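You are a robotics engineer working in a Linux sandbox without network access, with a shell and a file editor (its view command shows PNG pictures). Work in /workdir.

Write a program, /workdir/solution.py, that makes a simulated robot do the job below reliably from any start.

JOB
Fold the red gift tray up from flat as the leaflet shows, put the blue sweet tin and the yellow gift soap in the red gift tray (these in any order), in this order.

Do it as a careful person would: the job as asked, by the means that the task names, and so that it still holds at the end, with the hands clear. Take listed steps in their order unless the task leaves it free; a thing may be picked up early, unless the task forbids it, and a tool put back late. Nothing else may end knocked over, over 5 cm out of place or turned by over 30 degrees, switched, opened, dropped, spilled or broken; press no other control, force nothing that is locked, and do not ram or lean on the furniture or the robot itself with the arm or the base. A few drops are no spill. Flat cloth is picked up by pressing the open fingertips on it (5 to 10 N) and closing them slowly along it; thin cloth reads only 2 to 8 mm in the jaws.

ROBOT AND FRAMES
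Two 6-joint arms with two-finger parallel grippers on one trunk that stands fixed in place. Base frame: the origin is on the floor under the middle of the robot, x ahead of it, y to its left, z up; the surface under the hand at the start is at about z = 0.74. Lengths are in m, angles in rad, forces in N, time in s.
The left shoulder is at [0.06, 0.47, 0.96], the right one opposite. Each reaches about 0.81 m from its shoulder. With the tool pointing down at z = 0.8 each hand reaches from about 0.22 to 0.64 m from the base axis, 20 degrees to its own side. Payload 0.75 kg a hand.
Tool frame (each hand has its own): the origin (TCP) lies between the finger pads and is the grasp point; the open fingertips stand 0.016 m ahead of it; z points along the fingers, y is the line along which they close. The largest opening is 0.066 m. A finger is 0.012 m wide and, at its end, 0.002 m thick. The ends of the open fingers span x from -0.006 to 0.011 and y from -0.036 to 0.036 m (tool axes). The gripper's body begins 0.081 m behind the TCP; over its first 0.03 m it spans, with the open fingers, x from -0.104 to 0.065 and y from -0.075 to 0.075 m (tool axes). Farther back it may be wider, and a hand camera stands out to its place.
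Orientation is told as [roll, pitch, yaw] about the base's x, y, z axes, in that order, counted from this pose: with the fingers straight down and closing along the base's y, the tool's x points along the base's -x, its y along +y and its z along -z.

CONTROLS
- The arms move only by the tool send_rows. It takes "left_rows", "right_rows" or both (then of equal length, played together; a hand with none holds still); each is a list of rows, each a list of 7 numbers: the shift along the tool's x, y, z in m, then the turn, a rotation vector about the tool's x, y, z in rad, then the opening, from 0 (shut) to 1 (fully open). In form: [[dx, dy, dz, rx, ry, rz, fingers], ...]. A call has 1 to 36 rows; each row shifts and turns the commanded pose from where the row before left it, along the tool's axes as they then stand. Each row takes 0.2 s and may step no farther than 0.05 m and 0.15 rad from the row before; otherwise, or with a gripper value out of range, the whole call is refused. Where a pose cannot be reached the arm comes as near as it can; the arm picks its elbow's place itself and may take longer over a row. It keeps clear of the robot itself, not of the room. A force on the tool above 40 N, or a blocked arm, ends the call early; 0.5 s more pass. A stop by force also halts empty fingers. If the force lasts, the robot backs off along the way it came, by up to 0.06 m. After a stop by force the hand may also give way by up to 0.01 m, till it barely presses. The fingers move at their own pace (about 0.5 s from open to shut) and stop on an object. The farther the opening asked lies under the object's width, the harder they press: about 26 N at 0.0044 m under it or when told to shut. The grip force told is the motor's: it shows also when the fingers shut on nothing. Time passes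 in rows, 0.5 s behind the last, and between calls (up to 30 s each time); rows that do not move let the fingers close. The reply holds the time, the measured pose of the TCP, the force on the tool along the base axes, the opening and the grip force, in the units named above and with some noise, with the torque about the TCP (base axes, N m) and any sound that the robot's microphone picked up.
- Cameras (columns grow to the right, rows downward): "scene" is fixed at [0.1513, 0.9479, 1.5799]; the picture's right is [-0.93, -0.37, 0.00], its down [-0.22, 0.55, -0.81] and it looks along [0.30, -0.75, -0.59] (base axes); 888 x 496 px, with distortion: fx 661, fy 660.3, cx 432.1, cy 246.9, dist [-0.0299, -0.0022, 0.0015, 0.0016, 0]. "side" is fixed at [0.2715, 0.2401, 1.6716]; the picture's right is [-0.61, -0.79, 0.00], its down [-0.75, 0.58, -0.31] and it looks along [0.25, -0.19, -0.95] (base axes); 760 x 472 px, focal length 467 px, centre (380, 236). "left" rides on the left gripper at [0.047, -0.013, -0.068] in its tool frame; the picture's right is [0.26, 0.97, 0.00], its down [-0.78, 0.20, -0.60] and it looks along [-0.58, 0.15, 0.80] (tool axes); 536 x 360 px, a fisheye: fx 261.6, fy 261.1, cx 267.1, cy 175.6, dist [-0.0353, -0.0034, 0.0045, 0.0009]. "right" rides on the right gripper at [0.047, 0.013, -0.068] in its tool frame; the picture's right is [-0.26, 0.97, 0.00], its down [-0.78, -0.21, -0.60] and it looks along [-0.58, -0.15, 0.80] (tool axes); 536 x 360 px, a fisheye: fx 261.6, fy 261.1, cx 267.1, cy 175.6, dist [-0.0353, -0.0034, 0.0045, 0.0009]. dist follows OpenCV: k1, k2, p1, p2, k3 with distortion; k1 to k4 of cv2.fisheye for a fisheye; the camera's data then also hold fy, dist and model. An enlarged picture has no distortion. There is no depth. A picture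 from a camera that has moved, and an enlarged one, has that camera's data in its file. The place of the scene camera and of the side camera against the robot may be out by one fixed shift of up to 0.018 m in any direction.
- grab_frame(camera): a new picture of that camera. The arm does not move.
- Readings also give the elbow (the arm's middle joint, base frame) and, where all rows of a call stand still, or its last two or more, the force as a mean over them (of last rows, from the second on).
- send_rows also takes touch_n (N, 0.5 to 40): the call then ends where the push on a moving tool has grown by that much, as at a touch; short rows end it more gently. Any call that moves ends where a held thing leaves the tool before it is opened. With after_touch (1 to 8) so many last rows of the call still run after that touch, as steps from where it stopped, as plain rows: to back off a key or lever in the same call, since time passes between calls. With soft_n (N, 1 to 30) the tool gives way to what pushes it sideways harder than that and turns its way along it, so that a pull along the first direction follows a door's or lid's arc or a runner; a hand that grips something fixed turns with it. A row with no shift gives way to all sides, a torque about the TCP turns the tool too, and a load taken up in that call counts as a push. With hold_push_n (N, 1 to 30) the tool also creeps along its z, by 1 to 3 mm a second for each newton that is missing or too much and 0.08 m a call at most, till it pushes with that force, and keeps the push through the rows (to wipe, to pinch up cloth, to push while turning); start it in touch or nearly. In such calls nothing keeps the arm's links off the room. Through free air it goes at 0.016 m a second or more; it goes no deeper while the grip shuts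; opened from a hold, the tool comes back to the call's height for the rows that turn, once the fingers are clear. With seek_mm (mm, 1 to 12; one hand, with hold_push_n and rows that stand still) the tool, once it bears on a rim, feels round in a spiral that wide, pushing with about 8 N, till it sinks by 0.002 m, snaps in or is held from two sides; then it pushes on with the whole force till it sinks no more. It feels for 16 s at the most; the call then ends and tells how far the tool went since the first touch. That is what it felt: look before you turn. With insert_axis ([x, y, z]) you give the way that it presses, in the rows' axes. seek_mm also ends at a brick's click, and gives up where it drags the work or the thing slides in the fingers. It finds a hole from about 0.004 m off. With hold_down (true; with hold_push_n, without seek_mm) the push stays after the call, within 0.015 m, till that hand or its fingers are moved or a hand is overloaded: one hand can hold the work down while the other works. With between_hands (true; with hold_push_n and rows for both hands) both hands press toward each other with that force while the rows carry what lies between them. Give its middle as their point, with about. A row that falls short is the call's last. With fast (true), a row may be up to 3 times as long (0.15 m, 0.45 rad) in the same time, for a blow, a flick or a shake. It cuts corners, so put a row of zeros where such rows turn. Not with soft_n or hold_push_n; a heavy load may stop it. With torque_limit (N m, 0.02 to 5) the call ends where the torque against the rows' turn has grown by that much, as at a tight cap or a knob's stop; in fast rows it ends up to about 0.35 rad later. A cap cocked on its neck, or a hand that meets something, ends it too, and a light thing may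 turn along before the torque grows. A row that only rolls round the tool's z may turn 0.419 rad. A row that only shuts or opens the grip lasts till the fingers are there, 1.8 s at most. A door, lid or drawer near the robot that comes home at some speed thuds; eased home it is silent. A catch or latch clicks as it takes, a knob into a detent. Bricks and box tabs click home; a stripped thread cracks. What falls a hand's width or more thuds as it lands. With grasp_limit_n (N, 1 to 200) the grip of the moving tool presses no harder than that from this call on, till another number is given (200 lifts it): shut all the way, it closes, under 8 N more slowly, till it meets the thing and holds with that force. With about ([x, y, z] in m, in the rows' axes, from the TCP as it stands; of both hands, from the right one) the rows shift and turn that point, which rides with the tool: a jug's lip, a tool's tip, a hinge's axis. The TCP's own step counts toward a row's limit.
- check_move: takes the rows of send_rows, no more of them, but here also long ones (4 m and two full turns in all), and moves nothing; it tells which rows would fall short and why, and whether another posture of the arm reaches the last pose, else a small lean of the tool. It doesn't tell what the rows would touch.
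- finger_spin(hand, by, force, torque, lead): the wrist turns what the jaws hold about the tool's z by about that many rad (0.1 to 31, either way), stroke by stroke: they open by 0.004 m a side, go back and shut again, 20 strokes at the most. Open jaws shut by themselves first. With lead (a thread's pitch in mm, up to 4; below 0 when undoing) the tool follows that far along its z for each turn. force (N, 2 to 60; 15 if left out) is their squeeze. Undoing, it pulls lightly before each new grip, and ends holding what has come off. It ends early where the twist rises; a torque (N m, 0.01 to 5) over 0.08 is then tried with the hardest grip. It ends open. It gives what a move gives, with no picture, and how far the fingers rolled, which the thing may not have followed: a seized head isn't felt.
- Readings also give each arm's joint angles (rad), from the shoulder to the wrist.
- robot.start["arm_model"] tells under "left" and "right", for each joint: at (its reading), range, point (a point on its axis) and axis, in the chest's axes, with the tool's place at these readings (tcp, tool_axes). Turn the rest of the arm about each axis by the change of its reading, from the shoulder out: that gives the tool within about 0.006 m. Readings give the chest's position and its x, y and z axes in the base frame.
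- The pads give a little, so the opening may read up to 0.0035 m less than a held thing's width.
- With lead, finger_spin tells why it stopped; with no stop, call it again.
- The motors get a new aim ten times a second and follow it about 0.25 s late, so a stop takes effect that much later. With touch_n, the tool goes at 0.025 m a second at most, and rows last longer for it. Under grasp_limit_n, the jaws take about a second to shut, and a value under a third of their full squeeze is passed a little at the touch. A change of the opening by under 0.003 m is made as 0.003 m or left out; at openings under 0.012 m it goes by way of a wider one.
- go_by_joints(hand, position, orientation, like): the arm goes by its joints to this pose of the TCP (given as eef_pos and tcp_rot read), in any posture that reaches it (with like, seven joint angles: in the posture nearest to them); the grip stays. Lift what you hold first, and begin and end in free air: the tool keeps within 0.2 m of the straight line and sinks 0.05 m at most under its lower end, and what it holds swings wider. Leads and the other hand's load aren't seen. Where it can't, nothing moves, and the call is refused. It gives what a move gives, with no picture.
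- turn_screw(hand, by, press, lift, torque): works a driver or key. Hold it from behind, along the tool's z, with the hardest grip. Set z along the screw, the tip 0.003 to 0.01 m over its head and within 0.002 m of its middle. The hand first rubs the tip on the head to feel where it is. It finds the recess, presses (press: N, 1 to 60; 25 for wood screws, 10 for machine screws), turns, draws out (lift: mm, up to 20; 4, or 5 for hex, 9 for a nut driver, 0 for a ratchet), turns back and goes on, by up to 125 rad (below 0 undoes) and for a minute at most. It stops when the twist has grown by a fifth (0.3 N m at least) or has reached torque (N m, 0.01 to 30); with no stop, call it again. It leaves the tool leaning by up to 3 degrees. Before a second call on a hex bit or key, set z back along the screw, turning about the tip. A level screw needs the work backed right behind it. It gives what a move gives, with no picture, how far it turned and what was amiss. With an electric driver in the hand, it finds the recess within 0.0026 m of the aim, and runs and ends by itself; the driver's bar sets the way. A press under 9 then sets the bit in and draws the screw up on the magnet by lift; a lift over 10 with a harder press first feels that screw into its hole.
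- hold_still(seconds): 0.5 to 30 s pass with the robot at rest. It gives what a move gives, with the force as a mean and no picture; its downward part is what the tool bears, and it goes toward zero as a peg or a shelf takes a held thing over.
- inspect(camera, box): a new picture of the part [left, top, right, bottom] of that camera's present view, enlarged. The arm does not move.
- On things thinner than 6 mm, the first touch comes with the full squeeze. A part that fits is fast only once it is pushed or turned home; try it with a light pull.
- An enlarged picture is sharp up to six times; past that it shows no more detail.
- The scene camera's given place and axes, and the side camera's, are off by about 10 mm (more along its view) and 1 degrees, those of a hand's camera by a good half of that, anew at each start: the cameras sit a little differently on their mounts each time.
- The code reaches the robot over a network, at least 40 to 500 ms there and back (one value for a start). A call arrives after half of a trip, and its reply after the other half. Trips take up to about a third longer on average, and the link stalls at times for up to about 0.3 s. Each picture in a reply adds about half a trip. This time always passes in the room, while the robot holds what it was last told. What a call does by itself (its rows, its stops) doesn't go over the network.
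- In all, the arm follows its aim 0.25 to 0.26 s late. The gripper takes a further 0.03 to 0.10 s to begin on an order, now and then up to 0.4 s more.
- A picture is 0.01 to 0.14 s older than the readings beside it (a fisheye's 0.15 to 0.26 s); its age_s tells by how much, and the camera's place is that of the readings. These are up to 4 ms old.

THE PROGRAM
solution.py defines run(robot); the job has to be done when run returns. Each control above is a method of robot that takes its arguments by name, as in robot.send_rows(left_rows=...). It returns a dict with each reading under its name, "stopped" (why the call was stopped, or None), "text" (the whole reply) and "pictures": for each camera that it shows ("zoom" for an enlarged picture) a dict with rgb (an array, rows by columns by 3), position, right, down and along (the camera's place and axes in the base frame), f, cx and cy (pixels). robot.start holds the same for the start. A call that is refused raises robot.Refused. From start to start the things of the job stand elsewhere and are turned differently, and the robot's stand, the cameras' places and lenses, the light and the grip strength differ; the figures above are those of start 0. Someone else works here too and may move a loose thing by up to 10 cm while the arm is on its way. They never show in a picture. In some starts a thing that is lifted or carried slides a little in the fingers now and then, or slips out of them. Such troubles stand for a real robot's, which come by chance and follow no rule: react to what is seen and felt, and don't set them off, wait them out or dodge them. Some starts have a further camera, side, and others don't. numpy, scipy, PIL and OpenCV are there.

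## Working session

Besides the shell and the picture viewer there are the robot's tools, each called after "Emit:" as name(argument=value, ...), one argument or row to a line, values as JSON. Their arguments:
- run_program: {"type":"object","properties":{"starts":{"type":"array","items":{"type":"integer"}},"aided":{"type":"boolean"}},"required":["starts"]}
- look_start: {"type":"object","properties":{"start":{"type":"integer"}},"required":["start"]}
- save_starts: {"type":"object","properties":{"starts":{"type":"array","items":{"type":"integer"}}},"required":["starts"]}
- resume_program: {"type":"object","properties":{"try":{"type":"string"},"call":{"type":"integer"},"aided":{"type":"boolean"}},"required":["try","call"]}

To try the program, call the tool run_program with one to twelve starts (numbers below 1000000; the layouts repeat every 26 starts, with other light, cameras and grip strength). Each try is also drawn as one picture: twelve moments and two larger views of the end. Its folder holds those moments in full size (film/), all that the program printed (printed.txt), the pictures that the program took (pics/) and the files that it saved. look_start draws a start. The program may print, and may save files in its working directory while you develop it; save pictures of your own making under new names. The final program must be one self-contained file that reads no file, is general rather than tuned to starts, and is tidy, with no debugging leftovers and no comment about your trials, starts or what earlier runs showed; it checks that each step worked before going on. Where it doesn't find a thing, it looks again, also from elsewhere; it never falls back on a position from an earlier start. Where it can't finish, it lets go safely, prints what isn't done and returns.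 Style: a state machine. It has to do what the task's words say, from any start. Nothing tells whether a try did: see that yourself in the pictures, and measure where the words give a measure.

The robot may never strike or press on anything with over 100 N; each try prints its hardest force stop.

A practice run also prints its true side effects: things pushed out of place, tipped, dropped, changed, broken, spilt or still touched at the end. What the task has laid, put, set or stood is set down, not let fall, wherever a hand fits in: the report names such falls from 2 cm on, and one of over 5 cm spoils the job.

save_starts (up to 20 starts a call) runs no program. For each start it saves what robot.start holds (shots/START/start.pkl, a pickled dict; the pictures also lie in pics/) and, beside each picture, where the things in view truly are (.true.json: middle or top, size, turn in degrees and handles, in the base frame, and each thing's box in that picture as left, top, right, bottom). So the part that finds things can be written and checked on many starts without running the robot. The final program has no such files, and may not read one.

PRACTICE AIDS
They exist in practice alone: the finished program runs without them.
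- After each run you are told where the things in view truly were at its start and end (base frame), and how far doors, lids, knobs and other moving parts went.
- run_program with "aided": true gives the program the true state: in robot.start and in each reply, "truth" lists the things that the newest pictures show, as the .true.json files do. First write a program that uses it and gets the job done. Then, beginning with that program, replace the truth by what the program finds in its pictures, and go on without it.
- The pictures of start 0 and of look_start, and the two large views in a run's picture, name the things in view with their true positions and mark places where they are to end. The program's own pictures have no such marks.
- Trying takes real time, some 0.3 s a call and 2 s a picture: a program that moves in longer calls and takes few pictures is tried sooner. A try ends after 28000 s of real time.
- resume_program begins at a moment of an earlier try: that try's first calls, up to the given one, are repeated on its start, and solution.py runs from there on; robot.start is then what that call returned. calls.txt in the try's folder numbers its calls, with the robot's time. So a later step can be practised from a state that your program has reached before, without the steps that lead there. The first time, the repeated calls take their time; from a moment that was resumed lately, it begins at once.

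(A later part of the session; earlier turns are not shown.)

```bash
cd /workdir; sed -n 1,360p src/c_steps.py
```

```text
# ------------------------------------------------------------------------------- poses on the tray

GRASP = 0.026                               # how far from its crease a wall is gripped
HOLD_ANGLE = 88 * DEG
FULL_LEAN = 128 * DEG                       # as far as a hand can take a long wall
OVERFOLD = 147 * DEG                        # from here a long wall springs back to upright
WALL_TILT = 0.34                            # keeps two hands on one wall clear of each other
WALL_PLACE = {'far wall': Frame(0.375, 0, 0), 'near wall': Frame(0.425, 0, 0)}
WALL_HANDOVER = {'far wall': 68 * DEG, 'near wall': 58 * DEG}       # as low as the hand can lean
WORK_X = 0.39


def across_wall(tray, hand, side, lean, tilt=0.0, flip=1):
    """Fingers that close across a long wall, leaning outward and tilted toward their shoulder.

    The hand's camera is toward the middle of the tray; with flip = -1 it is toward its end.
    """
    rot = pointing(-SIDE[hand] * np.sin(tilt) * tray.along - np.cos(tilt) * UP,
                   -flip * SIDE[hand] * tray.across)
    return turned(np.cross(UP, side * tray.across) * lean) @ rot


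def on_wall(tray, hand, side, y, angle, tilt=0.0, flip=1, down=0.0):
    """Shut on a long wall that stands at the angle."""
    out, up = GRASP * polar(angle)
    return Pose(tray.at(side * (WALL_HINGE + out), y, CARD / 2 + up),
                across_wall(tray, hand, side, np.pi / 2 - angle, tilt, flip), 0.0, -down * UP)


def on_ear(tray, hand, side, wall_angle, angle, flip):
    """Shut on the ear at this hand's end of a long wall, from above."""
    up = side * tray.across * np.cos(wall_angle) + UP * np.sin(wall_angle)
    inward = -side * tray.across * np.sin(wall_angle) + UP * np.cos(wall_angle)
    rot = turned(np.cross(SIDE[hand] * tray.along, inward) * angle)
    hinge = tray.at(side * WALL_HINGE, SIDE[hand] * EAR_HINGE, CARD / 2)
    return Pose(hinge + 0.028 * up + 0.036 * rot @ (SIDE[hand] * tray.along),
                pointing(-up, flip * rot @ inward))


def at_end(tray, hand, point, lean, width, inner=False, down=0.0):
    """Across this hand's end wall, with one finger at (distance from the middle, height)."""
    out = SIDE[hand] * tray.along
    return Pose(tray.at(0, SIDE[hand] * point[0], point[1]),
                pointing(-out * np.sin(lean) - UP * np.cos(lean), tray.along),
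                width, -down * UP).by_finger(-out if inner else out)


def leaning_home(arm, point, lean, closing=None):
    """Fingers on a point, leaning toward their own shoulder."""
    away = unit((point - arm.shoulder) * (1, 1, 0))
    closing = SIDE[arm.hand] * -away if closing is None else closing
    return Pose(point, turned(np.cross(away, UP) * lean) @ pointing(-UP, closing))


def lookout(hand, x=0.30, y=0.25, z=0.93):
    """Out of the way, with the camera on the middle of the table."""
    tip = np.array([x, SIDE[hand] * y, z])
    sight = (np.array([0.42, 0, 0]) - tip) * (1, 1, 0)
    return Pose(tip, turned(UP * -SIDE[hand] * 0.25) @ pointing(-UP, np.cross(UP, sight)), OPEN)


def holds_card(arm):
    return 0.0006 < arm.width < 0.004


# ------------------------------------------------------------------------------------- the job

class Job:
    """The state machine. Each state is a method that returns the next state, or that and its arguments."""

    TRIES = {'calibrate': 4, 'survey': 150, 'drag_blank': 14, 'raise_wall': 10}

    def __init__(self, robot):
        self.body = Body(robot)
        self.arms = self.body.arms
        self.eyes = Eyes(self.body)
        self.tray = {'x': 0.45, 'y': 0.0, 'z': 0.0, 'yaw': 0.0, **dict.fromkeys(TRAY.creases, 0.0)}
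        self.gifts = {TIN: None, SOAP: None}
        self.holder = None      # the hand on the near wall, and its place along the wall
        self.carrier = None     # the hand that has a gift
        self.grip_height = 0.0  # ... and how far over the gift's foot
        self.clicked = set()    # the ends whose tabs were heard to go home
        self.tries = Counter()
        self.state = ('calibrate',)

    def run(self):
        while self.state[0] != 'done':
            self.tries[self.state] += 1
            if self.tries[self.state] > self.TRIES.get(self.state[0], 6):
                return self.give_up()
            self.step()
        print('The tray is folded, and the tin and the soap are in it.')

    def step(self):
        try:
            self.state = getattr(self, self.state[0])(*self.state[1:]) or ('survey',)
        except Trouble as trouble:
            print(f'{" ".join(self.state)}: {trouble}')
            self.let_go_safely()
            self.state = ('survey',) if self.eyes.calibrated else ('calibrate',)

    def give_up(self):
        self.let_go_safely()
        print(f'Gave up at "{" ".join(self.state)}". Not done:',
              ', '.join(' '.join(step) for step in self.open_steps()) or 'the last check')

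    # ---- hands

    def park(self, hands=HANDS, **where):
        goals = {hand: lookout(hand, **where) for hand in hands}
        goals = {hand: goal for hand, goal in goals.items()
                 if norm(goal.tip - self.arms[hand].goal.tip) > 1e-6}
        if goals:
            self.body.fly(goals, 0.11)

    def let_go(self, hand, width=0.035):
        arm = self.arms[hand]
        self.body.move({hand: arm.goal.but(force=0.0)}, dwell=0)
        self.body.grip(hand, width)
        self.body.rise([hand])
        if self.holder and self.holder[0] == hand:
            self.holder = None

    def free_hands(self):
        if self.holder:
            self.let_go(self.holder[0])
            self.look()

    def let_go_safely(self):
        """Sets down what the hands hold, opens them and draws them back the way they point."""
        def lower(hand, arm):
            floor = 0.012 if hand == self.carrier else GRASP
            drop = arm.goal.tip[2] - TABLE - floor
            if drop > 0.008 and (hand == self.carrier or holds_card(arm)):
                self.body.move({hand: arm.goal.but(-drop * UP)}, step=0.008, touch_n=12)

        def draw_back(hand, arm):
            back = arm.goal.rot[:, 2] * -0.05 * (arm.goal.tip[2] < TABLE + 0.08)
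            self.body.grip(hand, min(OPEN, max(arm.width + 0.015, 0.03)))
            self.body.move({hand: arm.goal.but(back * (0.5, 0.5, 1))}, step=0.015)

        def straighten(hand, arm):
            self.body.move({hand: upright(above(arm.goal, 0.13).but(SIDE[hand] * 0.06 * LEFT))})

        for action in (lambda hand, arm: self.body.move({hand: arm.anchor().but(force=0.0)}),
                       lower, draw_back, lambda hand, arm: self.body.rise([hand], 0.09),
                       straighten, lambda hand, arm: self.park([hand])):
            for hand, arm in sorted(self.arms.items(), key=lambda item: -item[1].pose.tip[2]):
                try:
                    action(hand, arm)
                except Trouble as trouble:
                    print(f'letting go with the {hand} hand: {trouble}')
        self.holder = self.carrier = None

    def best(self, hand, choices):
        """Of several lists of poses, the one with the most room around it."""
        margins = [self.body.margin(hand, poses) for poses in choices]
        if max(margins) < 0:
            raise Trouble(f'the {hand} hand has no room for this step')
        return int(np.argmax(margins))

    # ---- looking

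    def look(self, **first):
        """Measures the tray and the gifts; where the tray is not found, again from elsewhere."""
        for where in (first, {'x': 0.40, 'y': 0.30, 'z': 1.0}, {'x': 0.30, 'y': 0.18, 'z': 1.04}):
            free = [hand for hand in HANDS if not self.holder or hand != self.holder[0]]
            self.park(free, **where)
            views = [self.eyes.view(camera) for camera in ['scene'] + free]
            fit = self.eyes.find_tray(views, self.tray, self.known_creases())
            if fit:
                self.tray = fit.state
                self.gifts = {name: self.locate(name, views) for name in self.gifts}
                return frame_of(self.tray)
            if self.holder:
                self.let_go(self.holder[0])
        raise Trouble('the tray is not to be seen')

    def known_creases(self):
        """The creases that a hand or the tabs hold at a right angle."""
        return ['near wall'] * bool(self.holder) + [
            crease for crease in TRAY.creases for hand in self.clicked if hand in crease]

    def locate(self, name, views):
        """Where a gift is: in the folded tray, on the table, or, if hidden, where it was seen."""
        last = self.gifts[name]
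        if all(map(self.end_is_locked, HANDS)):
            inside = self.eyes.find_inside(name, views[1:], frame_of(self.tray))
            if inside:
                return inside
        return self.eyes.find_gift(name, views, last) or (None if self.in_tray(last) else last)

    def sighting_poses(self, hand, count=9):
        """Poses that show the blank to the hand's camera and tell the most about the arm's errors."""
        arm, middle = self.arms[hand], frame_of(self.tray).origin
        random, choices = np.random.default_rng(self.tries[self.state]), []
        for _ in range(6000):
            tip = random.uniform((0.3, -0.05, 0.81), (0.5, 0.25, 0.92)) * (1, SIDE[hand], 1)
            rot = turned([*random.uniform(-0.6, 0.6, 2), 0]) @ turned(UP * random.uniform(-3.2, 3.2))
            pose = Pose(tip, rot @ FINGERS_DOWN, OPEN)
            sight = unit(middle - tip - pose.rot @ (arm.camera_place - TIP))
            if (sight @ pose.rot @ arm.camera_axes[:, 2] > 0.92 and room_gap(pose) > 0.07
                    and self.body.margin(hand, [pose]) >= 0.025):
                q = arm.joints_for(pose)
                slopes = np.stack([camera_change(arm.true_camera(q), arm.true_camera(q, arm.errors + e))
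                                   for e in np.diag(ARM_DOUBT) * 1e-3], 1) * 1e3 / CAMERA_NOISE[:, None]
                choices.append((q[5], pose, slopes.T @ slopes))
                if len(choices) == 70:
                    break
        certainty, chosen = np.eye(len(ARM_DOUBT)), []
        while choices and len(chosen) < count:
            gains = [np.linalg.slogdet(certainty + choice[2])[1] for choice in choices]
            chosen.append(choices.pop(int(np.argmax(gains))))
            certainty = certainty + chosen[-1][2]
        return [pose for _, pose, _ in sorted(chosen, key=lambda choice: choice[0])]

    def calibrate(self):
        """Learns the errors of the arms and the cameras, with the flat blank as the gauge."""
        self.park(**({'x': 0.33, 'y': 0.36, 'z': 0.95} if self.tries[self.state] % 2 else {'z': 1.0}))
        views = [self.eyes.view(camera) for camera in ('scene', *HANDS)]
        rough = [TRAY.search([view], self.tray, np.arange(-85, 90, 3) * DEG) for view in views]
        fits = [TRAY.fit([view], state, {'x': 0.02, 'y': 0.02, 'yaw': 0.05})
                for view, state in zip(views, rough)]
        found = [fit.state for fit in fits if fit.good >= 50 and fit.share > 0.8]
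        if not found:
            raise Trouble('the blank is not to be seen')
        self.tray, sightings = found[0], []
        for hand in HANDS:
            for pose in self.sighting_poses(hand) + [lookout(hand)]:
                try:
                    self.body.fly({hand: pose}, 0.12)
                except Trouble:
                    continue
                view = self.eyes.view(hand)
                fit = TRAY.fit([view], self.tray, {}, search=54)
                if fit.good >= 40 and fit.share > 0.8:
                    sightings.append((hand, self.arms[hand].q, view, fit))
        if min(sum(s[0] == hand for s in sightings) for hand in HANDS) < 7:
            raise Trouble('the blank was seen too seldom')
        errors, self.tray, misfit = fit_arms(self.arms, sightings, self.tray)
        if misfit > 2.5:
            raise Trouble('the sightings of the blank do not agree')
        for hand, arm in self.arms.items():
            arm.errors = errors[hand]
            arm.goal = arm.true_pose(arm.q_goal).but(width=arm.goal.width)
        self.eyes.scene_nudge = TRAY.fit(views[:1], self.tray, {}, search=36).nudges[0]
        self.eyes.calibrated = True

    # ---- deciding

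    def open_steps(self):
        """What is still to do, in the leaflet's order."""
        tray, steps = self.tray, []
        for wall in WALL_PLACE:
            mendable = (self.tries['raise_wall', wall] < 6 and not self.clicked
                        and max(tray[f'{wall} {hand} ear'] for hand in HANDS) < 30 * DEG)
            if tray[wall] < (77 if wall == 'far wall' and mendable else 62) * DEG:
                steps.append(('raise_wall', wall))
        for hand, wall in product(('right', 'left'), WALLS):
            if tray[f'{wall} {hand} ear'] < 62 * DEG and not self.end_is_locked(hand):
                steps.append(('fold_ear', hand, wall))
        for hand in HANDS:
            if tray[f'{hand} outer'] < 22 * DEG:
                steps.append(('raise_end', hand))
            if not self.end_is_locked(hand):
                steps.append(('roll_end', hand))
            elif hand not in self.clicked and self.tries['press_rim', hand] < 2:
                steps.append(('press_rim', hand))
        return steps + [('put_in', name) for name, gift in self.gifts.items() if not self.in_tray(gift)]

    def end_is_locked(self, hand):
        """Only the tabs in their slots keep an end wall upright and its inner wall down."""
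        return (self.tray[f'{hand} outer'] > 80 * DEG
                and self.tray[f'{hand} top'] + self.tray[f'{hand} inner'] > 120 * DEG)

    def in_tray(self, gift):
        return bool(gift) and np.all(
            np.abs(frame_of(self.tray).local(frame_of(gift).origin)[:2]) < (0.052, 0.082))

    def survey(self):
        tray = self.look()
        steps = self.open_steps()
        if not steps:
            return ('done',)
        if steps[0][0] != 'put_in':
            for name, gift in self.gifts.items():
                if gift and in_the_way(gift):
                    return 'set_aside', name
        if steps[0][0] == 'raise_wall':
            place = WALL_PLACE[steps[0][1]]
            if np.any(np.abs([*place.local(tray.origin)[:2], tray.yaw]) > (0.014, 0.03, 0.1)):
                return 'drag_blank', steps[0][1]
        return steps[0]

    # ---- the long walls

    def drag_blank(self, wall):
        """Two fingertips press on the blank and slide it to where both hands reach the wall."""
        self.free_hands()
        start, end, press = frame_of(self.tray), WALL_PLACE[wall], 10
        paths = {}
        for hand, arm in self.arms.items():
            choices = [[leaning_home(arm, start.blend(end, share).at(x, SIDE[hand] * y, CARD), lean)
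                        for share in np.linspace(0, 1, 5)]
                       for y, x, lean in product((0.18, 0.14, 0.10, 0.06), (0, -0.05, 0.05), (0.3, 0.55))]
            choices = [poses for poses in choices if poses[0].tip[0] > 0.32
                       and self.body.margin(hand, poses, lookout(OTHER[hand], y=0.4)) > 0.008]
            if not choices:
                raise Trouble(f'the {hand} hand cannot reach the blank')
            paths[hand] = choices[0]
        self.body.fly({hand: path[0].but(UP * 0.02) for hand, path in paths.items()})
        self.body.move({hand: path[0].but(force=-press * UP) for hand, path in paths.items()}, step=0.005)
        for hand, path in paths.items():
            offset = self.arms[hand].anchor().tip - path[0].tip
            pull = 0.3 * press * unit(path[-1].tip - path[0].tip)
            paths[hand] = [pose.but(offset, force=pull - press * UP) for pose in path]
        self.body.move(paths, step=0.012, unstick=False)
        self.body.creep({hand: path[-1] for hand, path in paths.items()}, 0.025, 0.004)
        for arm in self.arms.values():
            arm.anchor()
        self.body.rise(HANDS)
        self.tray.update(x=end.origin[0], y=end.origin[1], yaw=end.yaw)

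    def raise_wall(self, wall):
        """Tips a long wall up, grips it by its faces and holds it well past upright."""
        self.free_hands()
        body, tray, side = self.body, frame_of(self.tray), WALLS[wall]

        def clamp(tray, angle, down=4):
            return on_wall(tray, 'left', side, 0.07, angle, WALL_TILT, -1, down)

        angle = max(self.tray[wall], WALL_HANDOVER[wall])
        if self.tray[wall] < 45 * DEG:
            tray = self.pinch_up(wall, tray)
            body.move({'left': clamp(tray, angle, 0).but(width=0.045)}, step=0.008, turn=0.07)
        else:
            body.fly({'left': clamp(tray, angle, 0).but(width=0.05)}, 0.09)
        body.grip('left', 0)
        self.arms['right'].anchor()
        self.let_go('right', OPEN)
        if not holds_card(self.arms['left']):
            raise Trouble('the wall is not in the fingers')
        self.park(['right'])
        place = WALL_PLACE['near wall'] if wall == 'far wall' else Frame(WORK_X, 0, 0)
        body.move({'left': [clamp(tray, a) for a in np.linspace(angle, np.pi / 2, 3)]
                   + [clamp(place, np.pi / 2, 2)]
                   + [clamp(place, a) for a in np.linspace(np.pi / 2, FULL_LEAN, 4)[1:]]}, turn=0.07)
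        body.wait(8 if wall == 'far wall' else 14)
        body.move({'left': [clamp(place, a, 2) for a in np.linspace(FULL_LEAN, HOLD_ANGLE, 4)[1:]]},
                  turn=0.07)
        if wall == 'far wall':
            self.overfold(place)
        else:
            self.let_go('left')
        self.tray.update({'x': place.origin[0], 'y': 0.0, 'yaw': 0.0, wall: 80 * DEG})

    def overfold(self, tray):
        """One finger pins the base while the other pushes the far wall further than a grip can.

        No hand is free for this wall later on, and its ears fit under the ends only if it is upright.
```

```bash
cd /workdir; sed -n 361,700p src/c_steps.py; cat src/d_run.py src/dev.py
```

```text
        """
        body, arm, out = self.body, self.arms['left'], tray.across

        def pinning(pin, wall_angle, width, press):
            rot = across_wall(tray, 'left', 1, np.pi / 2 - wall_angle, WALL_TILT, -1)
            return {'left': Pose(pin, rot, width, -press * UP).by_finger(-out)}

        foot = arm.pose.tip - (arm.pose.tip[2] - TABLE - 0.003) * UP - 0.001 * out
        body.grip('left', OPEN)
        body.move(pinning(foot - 0.044 * out + 0.015 * UP, np.pi / 2, OPEN, 0), step=0.006, dwell=0)
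        body.move(pinning(foot - 0.044 * out, np.pi / 2, OPEN, 7), step=0.004)
        pin = arm.anchor().finger(-out)
        width = ((foot - pin) @ out - 0.003) * np.sin(OVERFOLD) / np.cos(OVERFOLD - FULL_LEAN)
        body.move(pinning(pin, FULL_LEAN, OPEN, 12), turn=0.05, dwell=0, rest=False)
        body.move(pinning(pin, FULL_LEAN, width, 12), step=0.002)
        body.wait(14)
        body.move(pinning(pin, FULL_LEAN, OPEN, 8), step=0.004)
        body.rise(['left'])

    def pinch_up(self, wall, tray):
        """Each hand pins the base with one finger and pinches the wall's edge with the other.

        The flat edge gives too little hold for more than a few degrees, so the left hand only
        lifts it into the right one's pinch, which then sweeps it up. Returns the tray's place.
        """
        body, arms, angle = self.body, self.arms, max(self.tray[wall], 0)
        side, out, level = WALLS[wall], WALLS[wall] * tray.across, CARD / OPEN

        def pose(hand, point, lean, press=0, finger=out, width=OPEN):
            rot = across_wall(tray, hand, side, lean, WALL_TILT, -1)
            return Pose(point, rot, width, -press * (UP + 0.28 * out)).by_finger(finger)

        def sweep(hand, leans, press, turn):
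            body.move({hand: [pose(hand, pins[hand], lean, press, -out, 0.061).but(width=0.044)
                              for lean in leans]}, turn=turn, dwell=0, rest=False)

        press = 19 if wall == 'far wall' else 14
        reach = WALL_HINGE + WALL * np.cos(angle) + 0.004
        spots = {hand: pose(hand, tray.at(side * reach, SIDE[hand] * 0.078, 0.002), 0.08)
                 for hand in HANDS}
        body.fly({hand: spot.but(UP * 0.025) for hand, spot in spots.items()}, 0.08)
        body.land(spots, out)
        feet = {hand: arms[hand].anchor().finger(out) for hand in HANDS}
        body.move({hand: pose(hand, feet[hand], level).but(force=-15 * UP) for hand in HANDS},
                  turn=0.015)
        pins = {hand: arms[hand].goal.finger(-out) for hand in HANDS}
        if angle < 9 * DEG:
            body.grip('left', 0.044, 10)
            sweep('left', [level - 0.02], press, 0.004)
            sweep('left', [-0.085], press, 0.012)
        body.move({'right': pose('right', pins['right'], 0, press, -out)}, turn=0.01, rest=False)
        body.grip('right', 0.044, 9)
        body.move({'left': arms['left'].anchor().but(force=-3 * UP)}, dwell=0)
        body.move({'left': arms['left'].goal.but(UP * 0.008, force=0.0, width=OPEN)}, step=0.002)
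        turn = 0.74 * max(0, WALL_HANDOVER[wall] - 0.05 - angle)
        sweep('right', np.linspace(0, -turn / 2, 5), press, 0.022)
        sweep('right', np.linspace(-turn / 2, -turn, 5)[1:], 14, 0.022)
        hinge = tray.local(arms['right'].pose.finger(-out))[0] + side * 0.009
        return Frame(*tray.at(hinge - side * WALL_HINGE, 0, 0)[:2], tray.yaw)

    def hold(self, hand, place):
        """Grips the near wall on the hand's side, slides the tray to the place, and looks again."""
        body = self.body
        if self.holder and self.holder[0] != hand:
            self.free_hands()
        tray = frame_of(self.tray)
        if not self.holder:
            y = SIDE[hand] * (0.035 if self.tray[f'{hand} outer'] > 22 * DEG
                              and not self.end_is_locked(hand) else 0.055)
            self.holder = hand, y
            stands = np.clip(self.tray['near wall'], 60 * DEG, HOLD_ANGLE)
            body.fly({hand: self.holding(tray, stands, 0).but(width=0.04)}, 0.09)
            body.grip(hand, 0)
        if not holds_card(self.arms[hand]):
            raise Trouble('the near wall is not in the fingers')
        if norm(place.origin - tray.origin) < 0.015 and abs(place.yaw - tray.yaw) < 0.07:
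            place = tray
        body.move({hand: [self.holding(tray.blend(place, share), down=1) for share in (0, 0.5, 1)]
                   + [self.holding(place)]}, step=0.012, turn=0.06)
        if place is tray:
            return tray
        self.tray.update(x=place.origin[0], y=place.origin[1], yaw=place.yaw)
        tray = self.look()
        if not self.holder:
            raise Trouble('the tray had to be let go')
        return tray

    def holding(self, tray, angle=HOLD_ANGLE, down=6):
        hand, y = self.holder
        return on_wall(tray, hand, -1, y, angle, 0.3, 1, down)

    # ---- the ears and the ends

    def fold_ear(self, hand, wall):
        body, ear = self.body, f'{wall} {hand} ear'
        tray = self.hold(OTHER[hand], Frame(WORK_X, SIDE[hand] * 0.04, 0))
        stands = HOLD_ANGLE if wall == 'near wall' else np.clip(self.tray[wall], 1.3, HOLD_ANGLE)
        sweeps = [[on_ear(tray, hand, WALLS[wall], stands, angle, flip)
                   for angle in np.linspace(self.tray[ear], 150 * DEG, 9)] for flip in (1, -1)]
        choice = self.best(hand, sweeps)
        body.fly({hand: sweeps[choice][0].but(width=0.04)}, 0.09)
        body.grip(hand, 0)
        if not holds_card(self.arms[hand]):
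            raise Trouble('the ear is not in the fingers')
        body.move({hand: sweeps[choice]}, turn=0.14)
        body.wait(12)
        body.move({hand: [on_ear(tray, hand, WALLS[wall], stands, angle * DEG, (1, -1)[choice])
                          for angle in (130, 110, 88)]}, turn=0.14)
        self.let_go(hand, 0.028)
        self.tray[ear] = 86 * DEG

    def raise_end(self, hand):
        """With the tray lifted, one finger goes under the end flap and stands it up."""
        body, holder = self.body, OTHER[hand]
        tray = self.hold(holder, Frame(WORK_X, SIDE[hand] * 0.02, 0))

        def under(angle, reach=0.082):
            return at_end(tray, hand, (END_HINGE, 0) + reach * polar(angle * DEG), 0.8, OPEN)

        body.fly({hand: at_end(tray, hand, (FLAP_EDGE + 0.025, 0.012), 0.8, OPEN)}, 0.09)
        lifted = self.holding(tray, 76 * DEG, 0).but(UP * 0.042)
        body.move({holder: lifted}, step=0.01)
        body.creep({holder: lifted}, 0.025, 0.006, UP)
        body.move({hand: under(8)}, step=0.01)
        body.move({holder: self.holding(tray, down=12)}, step=0.01)
        body.move({hand: [under(angle) for angle in (15, 30, 45, 60, 75, 88)]}, step=0.012)
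        body.wait(10)
        body.move({hand: [under(70), under(50), under(35), under(35, 0.15)]})
        self.tray[f'{hand} outer'] = 45 * DEG

    def roll_end(self, hand):
        """One finger backs the end wall; the other rolls the inner wall over and seats its tabs."""
        body, holder = self.body, OTHER[hand]
        tray = self.hold(holder, Frame(WORK_X, SIDE[hand] * 0.02, 0))
        outer = self.tray[f'{hand} outer']
        inner = outer + self.tray[f'{hand} top'] + self.tray[f'{hand} inner']

        def rolling(outer, inner):
            rim = (END_HINGE, 0) + 0.054 * polar(outer)
            roller = (rim + np.interp(inner / DEG, (170, 250), (0.04, 0.034)) * polar(inner)
                      + 0.003 * polar(inner - np.pi / 2))
            span = roller - (rim - 0.032 * polar(outer) + 0.001 * polar(outer - np.pi / 2))
            return at_end(tray, hand, roller, min(np.arctan2(span[1], -span[0]), 58 * DEG),
                          min(norm(span), OPEN, roller[1] - 0.002), inner=True)

        def astride(height, lean, width, down=0):
            return at_end(tray, hand, (END_HINGE + 0.001, height), lean, width, down=down)

        body.clicks = 0
        body.move({holder: self.holding(tray, down=12)})
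        body.fly({hand: rolling(outer, inner).but(SIDE[hand] * 0.035 * tray.along)}, 0.09)
        stages = [(70, 85)] + [(90, angle) for angle in (115, 140, 165, 190, 210, 230)]
        body.move({hand: [rolling(outer, inner)] + [rolling(a * DEG, b * DEG) for a, b in stages
                                                    if b * DEG > inner + 0.1]}, step=0.006, turn=0.05)
        body.move({hand: [astride(0.018, 0, 0.028), astride(0.006, 0, 0.028),
                          astride(0.018, -0.1, 0.028)]}, step=0.004)
        for width in (0.018, 0.012):
            body.move({hand: astride(0.018, -0.1, width)}, step=0.002)
        for squeeze in (4, 7, 10):
            body.move({hand: astride(0.022, -0.05, 0.007).but(width=0.012)}, step=0.002)
            body.grip(hand, 0, 16)
            body.grip(hand, 0, squeeze)
            for down in (0, squeeze + 4):
                if not body.clicks:
                    body.move({hand: astride(0.009, -0.05, 0.007, down).but(width=0)}, step=0.002)
            body.move({hand: self.arms[hand].anchor().but(force=0.0)})
            if body.clicks:
                break
            body.grip(hand, 0.012)
        self.let_go(hand, 0.03)
        self.tray.update(end_state(hand, *(LOCKED if body.clicks else SPRUNG)))
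        if body.clicks:
            self.clicked.add(hand)
        else:
            self.look(x=0.37, y=0.15, z=0.94)

    def press_rim(self, hand):
        """An end wall that stands but has not clicked is pressed home from above."""
        body = self.body
        tray = self.hold(OTHER[hand], Frame(WORK_X, SIDE[hand] * 0.02, 0))
        on_rim = at_end(tray, hand, (END_HINGE - 0.003, WALL + 0.002), 0, 0)
        on_rim = on_rim.but(rot=pointing(-UP, SIDE[hand] * -tray.across))
        body.clicks = 0
        body.fly({hand: on_rim.but(UP * 0.015)})
        body.creep({hand: on_rim.but(UP * 0.015)}, 0.008)
        for press in (8, 14, 20):
            if not body.clicks:
                body.move({hand: self.arms[hand].goal.but(tip=on_rim.tip, force=-press * UP)}, step=0.004)
        body.rise([hand])
        if body.clicks:
            self.clicked.add(hand)

    # ---- the gifts

    def grasping(self, hand, name):
        """The open hand around a gift, leaning toward its shoulder no more than it has to."""
        arm, place = self.arms[hand], frame_of(self.gifts[name])
        away = place.origin - arm.shoulder
        closing = place.along if name == SOAP else np.cross(UP, away)
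        for lean in np.arange(0, 0.75, 0.1):
            poses = [leaning_home(arm, place.origin, lean, way * closing) for way in (1, -1)]
            for pose in sorted(poses, key=lambda pose: pose.rot[:, 0] @ away):
                pose = pose.but(UP * max(0.012, 0.005 + abs(pose.rot[2, 1]) * OPEN / 2), width=OPEN)
                if self.body.margin(hand, [above(drawn_back(pose), 0.1), pose]) > 0.016:
                    return pose
        raise Trouble(f'the {name} is out of reach')

    def seek_gift(self, name):
        """Looks down on the table from one place after another until the gift shows."""
        for hand, (x, y) in product(HANDS, ((0.3, 0.3), (0.48, 0.3), (0.4, 0.05))):
            self.body.fly({hand: Pose(np.array([x, SIDE[hand] * y, 0.97]), FINGERS_DOWN, OPEN)})
            self.gifts[name] = self.locate(name, [self.eyes.view(c) for c in ('scene', hand)])
            self.park([hand])
            if self.gifts[name]:
                return
        raise Trouble(f'the {name} is not to be seen')

    def pick_up(self, name):
        """Hovers over the gift until it shows where it was aimed at, and grips it."""
        body, hand = self.body, 'left' if self.gifts[name]['y'] > 0 else 'right'
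        for attempt in range(5):
            aimed = self.grasping(hand, name)
            body.fly({hand: drawn_back(aimed)}, 0.075 if attempt else 0.1)
            view, last = self.eyes.view(hand), self.gifts[name]
            self.gifts[name] = (name == TIN and self.eyes.find_lid(view, last)
                                or self.eyes.find_gift(name, [view], last))
            if not self.gifts[name]:
                raise Trouble(f'the {name} is no longer where it was')
            pose = self.grasping(hand, name)
            if attempt and norm(pose.tip - aimed.tip) < 0.006 and np.trace(pose.rot.T @ aimed.rot) > 2.97:
                break
        else:
            raise Trouble(f'the {name} does not stay in one place')
        body.move({hand: drawn_back(pose, 0.04)}, step=0.01)
        body.creep({hand: drawn_back(pose, 0.04)}, 0.008)
        body.move({hand: pose}, step=0.007)
        body.grip(hand, 0.02, 12)
        body.wait(0.5)
        if not holds_gift(self.arms[hand]):
            raise Trouble(f'the {name} is not in the fingers')
        self.carrier, self.grip_height = hand, self.arms[hand].anchor().tip[2] - TABLE
        return hand

    def bring(self, hand, name, place, closings, height):
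        """Takes the held gift, level as it stood, over the place. Returns the pose down there."""
        arm = self.arms[hand]
        lean = turned(LEFT * pitch_of(arm.goal))
        goals = [arm.goal.but(tip=place + UP * self.grip_height, rot=pointing(-UP, closing) @ lean)
                 for closing in closings]
        goals.sort(key=lambda goal: -np.trace(goal.rot.T @ arm.goal.rot))
        goal = goals[self.best(hand, [[above(goal, height), goal] for goal in goals])]
        self.gifts[name] = None
        self.body.fly({hand: above(goal, height)}, height)
        if not holds_gift(arm):
            self.carrier = None
            raise Trouble(f'the {name} slipped out')
        return goal

    def set_down(self, hand, name, goal):
        self.body.move({hand: goal.but(force=-3 * UP)}, step=0.008)
        self.gifts[name] = {'x': goal.tip[0], 'y': goal.tip[1], 'z': 0.0,
                            'yaw': np.arctan2(-goal.rot[0, 1], goal.rot[1, 1])}
        self.arms[hand].anchor()
        self.let_go(hand, OPEN)
        self.carrier = None

    def set_aside(self, name):
        """Moves a gift to a free spot at the side that an upright hand can reach."""
        self.free_hands()
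        hand, edges = self.pick_up(name), cKDTree(TRAY.marks(TRAY.corners(self.tray)))
        others = [frame_of(state).origin for key, state in self.gifts.items() if state and key != name]
        spots = [np.array([x, SIDE[hand] * y, TABLE])
                 for x, y in ((0.52, 0.335), (0.56, 0.335), (0.50, 0.34), (0.60, 0.335), (0.47, 0.33))]
        spot = max(spots, key=lambda spot: min(0.05, edges.query(spot)[0],
                                               *[norm(spot - other) - 0.05 for other in others]))
        flat = max(self.tray[crease] for crease in TRAY.creases) < 10 * DEG
        self.set_down(hand, name, self.bring(hand, name, spot, (LEFT, -LEFT), 0.035 if flat else 0.085))

    def put_in(self, name):
        self.free_hands()
        if not self.gifts[name]:
            return self.seek_gift(name)
        if abs(pitch_of(self.grasping('left' if self.gifts[name]['y'] > 0 else 'right', name))) > 0.25:
            return 'set_aside', name
        hand, tray = self.pick_up(name), frame_of(self.tray)
        taken = [tray.local(frame_of(state).origin)[1] for key, state in self.gifts.items()
                 if key != name and self.in_tray(state)]
        y = 0.047 * (-np.sign(taken[0]) if taken else SIDE[hand])
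        for _ in range(4):
            goal = self.bring(hand, name, tray.at(0, y, CARD), (tray.across, -tray.across), 0.085)
            fit = self.eyes.find_tray([self.eyes.view(c) for c in ('scene', *HANDS)], self.tray,
                                      self.known_creases())
            if not fit:
                raise Trouble('the tray is not to be seen')
            self.tray.update({key: fit.state[key] for key in ('x', 'y', 'yaw')})
            tray = frame_of(self.tray)
            if norm((tray.at(0, y, 0) - goal.tip)[:2]) < 0.008:
                return self.set_down(hand, name, goal)
        raise Trouble('the tray does not stay in one place')


def drawn_back(pose, distance=0.075):
    return pose.but(-distance * pose.rot[:, 2])


def pitch_of(pose):
    """How far the hand leans about the line along which its fingers close."""
    return np.arctan2(pose.rot[2, 0], -pose.rot[2, 2])


def holds_gift(arm):
    return 0.026 < arm.width < 0.063


def in_the_way(gift):
    x, y = gift['x'], abs(gift['y'])
    return not (y > 0.30 and x > 0.46 or x > 0.63 or y > 0.43)


def run(robot):
    Job(robot).run()


# ======== development harness ========
import pickle, builtins, io, os, traceback, time
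np.set_printoptions(precision=3, suppress=True, linewidth=200)
_log=open('log.txt','w'); DEV={'n':0,'truth':[],'S':{},'t':0,'pic':0}
def print(*a): builtins.print(*a,file=_log,flush=True)
_call=Body.call
def call(self,control,**k):
    r=_call(self,control,**k); DEV['n']+=1; DEV['t']=r.get('time_s',DEV['t'])
    if 'left_eef_pos' in r: DEV['last']={a:v for a,v in r.items() if a not in('pictures','truth')}
    if r.get('truth'): DEV['truth']=list({x['name']:x for x in DEV['truth']+r['truth']}.values())
    STD=('time_s','left_','right_','left joints allow','right joints allow','chest ','stops so far')
    ex=[l for l in r['text'].split('\n') if l and not l.startswith(STD)]
    if ex and control!='grab_frame': print('   EXTRA',DEV['n'],[('LOST' if 'held thing' in x and 'click' not in x else x[:150]) for x in ex])
    return r
Body.call=call
def true_tray():
    t=[x for x in DEV['truth'] if x['name']=='red gift tray']
    if not t: return None
    t=t[0]; a=np.radians(t['yaw']); fl=np.sin(a)<0; S=dict(x=t['centre'][0],y=t['centre'][1],z=t['centre'][2]-0.741,yaw=a%np.pi-np.pi/2,tilt=t['tilt'])
    for x in DEV['truth']:
        if 'now' in x and 'tray' in x['name']:
            mp={'left':'left' if fl else 'right','right':'right' if fl else 'left','front':'near wall' if fl else 'far wall','back':'far wall' if fl else 'near wall'}
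            w=[mp.get(k,k) for k in x['name'].split()[3:] if k!='wall']
            S[f'{w[1]} {w[0]} ear' if w[-1]=='ear' else ' '.join(w)]=x['now']*DEG
    return S
AB={'near wall':'N','far wall':'F','near wall left ear':'LN','far wall left ear':'LF','near wall right ear':'RN','far wall right ear':'RF',**{f'{h} {p}':h[0].upper()+p[0] for h in HANDS for p in('outer','top','inner')}}
def brief(S): return f"({S['x']*1000:.0f},{S['y']*1000:.0f},{S['yaw']/DEG:.0f}"+(f" z{S['z']*1000:.0f}/{S['tilt']}" if S.get('tilt',0)>0 or S['z']>0.0015 else '')+') '+' '.join(f'{a}{S[k]/DEG:.0f}' for k,a in AB.items() if abs(S.get(k,0))>2.5*DEG)
def tag(): return f"[{DEV['n']} {DEV['t']:.0f}s]"
_move=Body.move; _grip=Body.grip
def trace(self,hands,what):
    f=sys._getframe(2)
    while f.f_code.co_name in('fly','creep','rise','park','let_go','<lambda>','land','sweep'): what=f.f_code.co_name; f=f.f_back
    S=true_tray(); T=frame_of(S or DEV['job'].tray); v=lambda x,k=1000:','.join(f'{c*k:.0f}' for c in x)
    o=f"  .{DEV['n']} {f.f_code.co_name}:{f.f_lineno} {what} {brief(S) if S else ''}"
    for h in hands:
        a=self.arms[h]; o+=f" |{h[0]} {v(T.local(a.pose.tip))} e{v((a.pose.tip-a.goal.tip)@T.axes)} F{v(DEV['last'][h+'_contact_force']@T.axes,1)} w{a.width*1000:.1f}"
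    s={h:a.solid(a.pose,a.q) for h,a in self.arms.items()}; g=arm_gap(s['left'],s['right'])
    print(o+(f' GAP{g*1000:.0f}' if g<0.015 else ''))
import sys
def move(self,paths,*a,**k):
    try: _move(self,paths,*a,**k)
    finally: trace(self,list(paths),'')
def grip(self,hand,*a,**k):
    r=_grip(self,hand,*a,**k); trace(self,[hand],'grip'); return r
Body.move=move; Body.grip=grip
_ft=Eyes.find_tray
def find_tray(views,expected,held):
    t=time.process_time(); f=_ft(views,expected,held); S=true_tray(); DEV['pic']+=1
    print(tag(),'SEEN',f'{brief(f.state)} g{f.good} {f.share:.2f}' if f else None,' TRUE',brief(S) if S else '')
    pickle.dump(([({**v.lens,'rgb':cv2.imencode('.png',v.lens['rgb'])[1]},v.place,v.axes,v.doubt,np.vstack([a.bulk() for a in DEV['job'].arms.values()]).astype(np.float32)) for v in views],{**expected,'held':held},f and f.state,S,DEV['truth']),open(f"look{DEV['n']:04d}.pkl",'wb'))
    return f
Eyes.find_tray=staticmethod(find_tray)
_fg=Eyes.find_gift
def find_gift(name,views,last=None):
    s=_fg(name,views,last); t=[x for x in DEV['truth'] if x['name']==name]
    e=np.array([s['x'],s['y']])-t[0]['centre'][:2] if s and t else None
    close=sys._getframe(1).f_code.co_name!='locate'
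    if close: pickle.dump(([({**v.lens,'rgb':cv2.imencode('.png',v.lens['rgb'])[1]},v.place,v.axes,v.doubt,np.vstack([a.bulk() for a in DEV['job'].arms.values()]).astype(np.float32)) for v in views],last,s,name,DEV['truth']),open(f"gift{DEV['n']:04d}.pkl",'wb'))
    if close or (e is not None and norm(e)>0.025) or not s: print('   gift',name[:4],s and f"{s['x']:.3f} {s['y']:.3f}",'err',e is not None and (e*1000).round())
    return s
Eyes.find_gift=staticmethod(find_gift)
_fl=Eyes.find_lid
def find_lid(view,last):
    s=_fl(view,last); t=[x for x in DEV['truth'] if x['name']==TIN]
    print('   gift lid',s and f"{s['x']:.3f} {s['y']:.3f}",'err',s and t and ((np.array([s['x'],s['y']])-t[0]['centre'][:2])*1000).round()); return s
Eyes.find_lid=staticmethod(find_lid)
_fa=fit_arms
def fit_arms(arms,sightings,tray):
    e,t,m=_fa(arms,sightings,tray); print('CAL',len(sightings),f'misfit {m:.2f}',*[f"{h[0]} {(e[h][:6]/DEG).round(1)} {(e[h][6:12]*1000).round()}" for h in HANDS]); return e,t,m
class _P(pickle.Pickler):
    def persistent_id(self,o):
        if o is DEV['robot']: return 'robot'
        if isinstance(o,type) and o.__name__ in('Job','Body','Arm','Eyes','Pose','Frame'): return o.__name__
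class _U(pickle.Unpickler):
    def persistent_load(self,k): return DEV['robot'] if k=='robot' else globals()[k]
class _Stop(Exception): pass
_step=Job.step
def step(self):
    b=io.BytesIO(); _P(b).dump((self,DEV['truth'],DEV.get('last'))); DEV['S'][DEV['n']]=b.getvalue(); pickle.dump(DEV['S'],open('states.pkl','wb'))
    if self.state[0]!='survey': print(tag(),'STATE',*self.state)
    if STOP(self): raise _Stop
    _step(self)
Job.step=step
def run(robot):
    DEV['robot']=robot
    try:
        if RESUME:
            best=None
            for name,n in (RESUME if isinstance(RESUME,list) else [RESUME]):
                S={k:v for k,v in pickle.load(open(f'/workdir/runs/{name}/states.pkl','rb')).items() if k<=n}; got=_U(io.BytesIO(S[n])).load()
                d=sum(norm(np.subtract(robot.start[h+'_eef_pos'],got[0].arms[h].read[0])) for h in HANDS)+1e-3*abs(robot.start['time_s']-got[2]['time_s'])
                if not best or d<best[0]: best=d,S,n,got,name
            _,DEV['S'],DEV['n'],(job,DEV['truth'],DEV['last']),name=best; job.tries[job.state]-=1; print('RESUMED',name,DEV['n'])
            pickle.dump(pickle.load(open(f'/workdir/runs/{name}/start.pkl','rb')),open('start.pkl','wb'))
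        else:
            pickle.dump(robot.start,open('start.pkl','wb')); DEV['truth']=robot.start.get('truth',[]); job=Job(robot)
        DEV['job']=job; job.run()
    except _Stop: print('stopped')
    except Exception: print(traceback.format_exc()[-900:])
    S=true_tray(); print(tag(),'END',brief(S) if S else '')
Body.clicks=0
RESUME=None; STOP=lambda job:False
```

```bash
cd /workdir; cat st; cat lg; ./st 069; ls runs | tail -30
```

```text
#!/bin/bash
# st RUNPREFIX: compact summary of all starts of a run
for d in /workdir/runs/$1*; do echo "== $(basename $d)"; python - $d <<'P'
import sys,re
o=[]
for l in open(sys.argv[1]+'/log.txt'):
    l=l.rstrip()
    m=re.match(r'\[(\d+) (\d+)s\] STATE (.*)',l)
    if m: o.append(m[1]+':'+''.join(w[0] if i else w.split('_')[0][:5]+'_'+w.split('_')[-1][0]+'.' for i,w in enumerate(m[3].split())))
    elif l.startswith(('  .','   gift','CAL','RESUMED')) or 'SEEN' in l and 'None' not in l or "['LOST']" in l: pass
    elif l.startswith('   EXTRA'): o.append('\n  !'+re.sub(r'the force on the tool |\(the readings.*|; the commanded.*','',l[9:])[:110]+'\n')
    else: o.append('\n  >'+re.sub(r'\(the readings.*|; the commanded.*','',l)[:150]+'\n')
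print(re.sub(r'\n\s*\n','\n',' '.join(o)).rstrip())
P
done
#!/bin/bash
# lg RUN [from to]: state lines, or the trace between two call numbers
f=/workdir/runs/$1/log.txt; [ -f $f ] || f=$(ls -d /workdir/runs/$1*|tail -1)/log.txt
if [ -z "$2" ]; then grep -v '^  \.' $f | grep -v '^   gift' | sed 's/ g[0-9]* / /; s/left hand/L/; s/right hand/R/' | cut -c1-${W:-140}
else awk -v a=$2 -v b=$3 '/^  \./{n=substr($1,2)+0; on=(n>=a&&n<=b)} on' $f | sed 's/^  \.//; s/  */ /g; s/-0\([, ]\)/0\1/g' | cut -c1-${W:-170}; fi
== 069_start16
0:calib_c. 46:set_a.bst 63:drag_b.fw 71:raise_w.fw 
  >raise_wall far wall: the wall is not in the fingers
 104:drag_b.fw 112:raise_w.fw 143:raise_w.nw 177:fold_e.rnw 
  >stopped
  >[177 468s] END (387,-1,0) N76 F86 LF-4 RF-4
== 069_start17
0:calib_c. 48:drag_b.fw 58:drag_b.fw 68:raise_w.fw 104:raise_w.nw 
  >raise_wall near wall: the wall is not in the fingers
 141:drag_b.nw 150:raise_w.nw 182:fold_e.rnw 
  >stopped
  >[182 503s] END (392,-5,0) N75 F86
== 069_start2
0:calib_c. 
  !15 ['left hand out of reach, approached as far as the arm can: row 7 (row 7: the arm is stretched; short by 0.
 47:set_a.ygs 66:drag_b.fw 75:raise_w.fw 
  >raise_wall far wall: the wall is not in the fingers
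 110:raise_w.fw 
  >raise_wall far wall: the wall is not in the fingers
 145:drag_b.fw 155:raise_w.fw 187:raise_w.nw 221:raise_w.fw 
  >stopped
  >[221 559s] END (393,1,-1) N76 F76
== 069_start8
0:calib_c. 48:set_a.ygs 67:drag_b.fw 79:drag_b.fw 90:raise_w.fw 127:raise_w.nw 
  !135 ['stopped in row 5 (right hand): passed its limit at 40 N 
  >raise_wall near wall: stopped in row 5 (right hand): the force on the tool passed its limit at 40 N 
 150:raise_w.nw 180:fold_e.rnw 
  >stopped
  >[180 469s] END (380,-4,0) N76 F83
054_start5
054_start8
055_start0
056_start0
057_start1
057_start5
057_start8
058_start8
059_start8
060_start5
061_start5
062_start1
063_start1
064_start1
065_start10
065_start16
065_start2
065_start8
066_start10
067_start8
068_start10
068_start16
068_start17
068_start2
068_start5
068_start8
069_start16
069_start17
069_start2
069_start8
```

```bash
cd /workdir; grep -n "pinch_up\|STATE\|sweep" runs/069_start17/log.txt | cut -c1-230 | head -90
```

```text
1:[0 0s] STATE calibrate
26:[48 119s] STATE drag_blank far wall
35:[58 147s] STATE drag_blank far wall
44:[68 173s] STATE raise_wall far wall
45:  .69 pinch_up:1275 fly (370,3,-4)  |l 94,84,26 e2,4,-4 F-5,3,1 w66.0 |r 93,-78,26 e-1,-2,-4 F-3,-1,-1 w66.0
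46:  .70 pinch_up:1276 land (370,3,-4)  |l 95,83,17 e3,3,1 F-7,3,2 w66.0 |r 94,-77,17 e1,-1,1 F-7,-6,0 w66.0
47:  .71 pinch_up:1276 land (370,3,-4)  |l 95,84,5 e3,4,0 F-6,4,9 w65.5 |r 94,-78,4 e0,-1,-1 F5,4,8 w65.5
48:  .72 pinch_up:1276 land (370,3,-4)  |l 90,86,5 e1,6,-11 F2,-3,-2 w66.0
49:  .73 pinch_up:1276 land (370,3,-4)  |l 93,85,5 e4,5,0 F-8,4,12 w65.5
50:  .74 pinch_up:1278  (370,4,-4)  |l 93,86,3 e0,2,-0 F-4,0,19 w66.0 |r 94,-80,2 e-0,-1,-0 F-0,1,13 w65.6
51:  .75 pinch_up:1282 grip (371,4,-4)  |l 92,86,3 e-0,2,-0 F3,-4,21 w58.8
52:  .76 pinch_up:1283 sweep (370,4,-4)  |l 91,86,3 e0,2,-0 F20,-10,22 w58.7
53:  .77 pinch_up:1284 sweep (369,3,-4) F7 |l 91,88,6 e-0,3,-1 F19,-9,21 w58.5
54:  .78 pinch_up:1285  (368,4,-4) F7 |r 93,-80,3 e-3,-1,-0 F17,10,13 w64.8
55:  .79 pinch_up:1286 grip (367,4,-4) F7 |r 91,-79,3 e-6,-1,-0 F13,8,15 w60.9
56:  .80 pinch_up:1287  (367,4,-4) F7 |l 96,88,7 e4,2,1 F4,-3,8 w50.3
57:  .81 pinch_up:1288  (367,4,-4) F7 |l 95,92,7 e3,6,-7 F7,-4,-1 w65.8
58:  .82 pinch_up:1290 sweep (365,4,-4) F35 |r 87,-80,15 e-7,-1,-1 F7,5,19 w58.7
59:  .83 pinch_up:1291 sweep (364,5,-5) F51 |r 86,-79,22 e-2,-1,-4 F4,-2,22 w48.1
77:[104 293s] STATE raise_wall near wall
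78:  .105 pinch_up:1275 fly (430,-3,0) F86 |l -91,84,28 e4,4,-2 F-3,3,2 w66.0 |r -93,-78,30 e3,-1,0 F1,-0,-0 w66.0
79:  .106 pinch_up:1276 land (430,-3,0) F86 |l -92,84,15 e3,5,-1 F-2,2,2 w66.0 |r -92,-77,20 e3,0,3 F-1,-1,-1 w66.0
80:  .107 pinch_up:1276 land (430,-3,0) F86 |l -92,85,4 e2,5,-1 F-5,7,8 w65.8 |r -93,-78,4 e2,-1,-0 F-0,1,4 w66.0
81:  .108 pinch_up:1276 land (430,-3,0) F86 |l -95,86,4 e2,7,-13 F6,-7,-5 w66.0 |r -96,-78,13 e1,-1,-4 F1,4,-2 w66.0
82:  .109 pinch_up:1276 land (430,-3,0) F86 |l -94,83,4 e3,4,-1 F-1,3,12 w66.0 |r -97,-79,4 e0,-2,-0 F-2,-3,9 w66.0
83:  .110 pinch_up:1276 land (430,-3,0) F86 |r -94,-79,13 e2,-2,-3 F1,0,-4 w66.0
84:  .111 pinch_up:1276 land (430,-3,0) F86 |r -94,-79,5 e1,-2,-0 F-2,-4,5 w66.0
85:  .112 pinch_up:1278  (430,-3,0) F86 |l -94,84,2 e1,0,-0 F-4,-2,21 w65.8 |r -93,-80,2 e1,-1,-0 F1,0,11 w65.8
86:  .113 pinch_up:1282 grip (430,-2,0) F86 |l -94,84,2 e-0,1,0 F-2,-3,20 w60.9
87:  .114 pinch_up:1283 sweep (432,-3,-1) F86 |l -94,84,2 e1,2,-1 F-14,6,22 w59.3
88:  .115 pinch_up:1284 sweep (433,-4,-2) N5 F86 |l -95,83,5 e2,2,-1 F-13,3,20 w59.2
89:  .116 pinch_up:1285  (433,-3,-1) F86 |r -93,-82,3 e2,-1,-1 F-12,-5,18 w64.9
90:  .117 pinch_up:1286 grip (434,-3,-1) F86 |r -93,-82,3 e4,-1,-1 F-11,-5,20 w62.7
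91:  .118 pinch_up:1287  (434,-3,-1) F86 |l -86,88,5 e2,2,1 F-6,3,5 w45.6
92:  .119 pinch_up:1288  (435,-4,-2) F86 |l -89,89,6 e1,5,-6 F1,-2,-2 w65.6
93:  .120 pinch_up:1290 sweep (435,-4,-2) F86 |r -81,-83,11 e11,-2,-3 F-7,-2,13 w45.1
94:  .121 pinch_up:1291 sweep (435,-4,-2) F86 |r -75,-83,18 e11,-2,-6 F-11,-4,17 w44.2
114:[141 381s] STATE drag_blank near wall
122:[150 406s] STATE raise_wall near wall
123:  .151 pinch_up:1275 fly (429,0,-1) F86 |l -92,81,29 e4,3,-0 F-3,4,1 w66.0 |r -92,-81,29 e3,-3,-1 F-1,-1,-1 w66.0
124:  .152 pinch_up:1276 land (429,0,-1) F86 |l -91,81,17 e5,4,1 F-2,3,2 w66.0 |r -93,-80,17 e2,-2,1 F1,0,-0 w66.0
125:  .153 pinch_up:1276 land (429,0,-1) F86 |l -92,82,4 e4,4,-1 F-2,3,10 w66.0 |r -94,-82,4 e1,-4,-1 F2,-1,7 w66.0
126:  .154 pinch_up:1276 land (429,0,-1) F86 |l -99,85,5 e1,7,-12 F4,-6,-4 w66.0
127:  .155 pinch_up:1276 land (429,0,-1) F86 |l -97,82,4 e3,4,-1 F-1,2,11 w66.0
128:  .156 pinch_up:1278  (429,0,-1) F86 |l -97,84,2 e0,2,-0 F-0,-4,21 w65.6 |r -94,-83,3 e0,-1,0 F-2,1,14 w65.8
129:  .157 pinch_up:1282 grip (429,0,0) F86 |l -95,86,2 e1,2,-0 F-2,-1,20 w58.7
130:  .158 pinch_up:1283 sweep (430,-1,-1) F86 |l -95,86,2 e1,3,-0 F-15,7,20 w58.0
131:  .159 pinch_up:1284 sweep (430,-1,-1) N6 F86 |l -94,86,5 e2,3,-1 F-15,6,20 w57.6
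132:  .160 pinch_up:1285  (432,-1,-1) N6 F86 |r -94,-82,3 e2,-1,-0 F-13,-6,19 w64.9
133:  .161 pinch_up:1286 grip (432,-1,-1) N6 F86 |r -92,-82,3 e5,-1,-0 F-8,-3,21 w61.7
134:  .162 pinch_up:1287  (432,-1,-1) N6 F86 |l -94,86,5 e-0,-0,0 F-2,-1,7 w57.0
135:  .163 pinch_up:1288  (433,-1,-2) N6 F86 |l -95,89,6 e2,5,-7 F4,-4,-1 w66.0
136:  .164 pinch_up:1290 sweep (436,-1,-2) N29 F86 |r -89,-84,13 e6,-1,-1 F-13,-6,20 w59.7
137:  .165 pinch_up:1291 sweep (438,-2,-2) N51 F86 |r -86,-82,21 e6,-1,-2 F-15,-8,22 w53.9
152:[182 503s] STATE fold_ear right near wall
```

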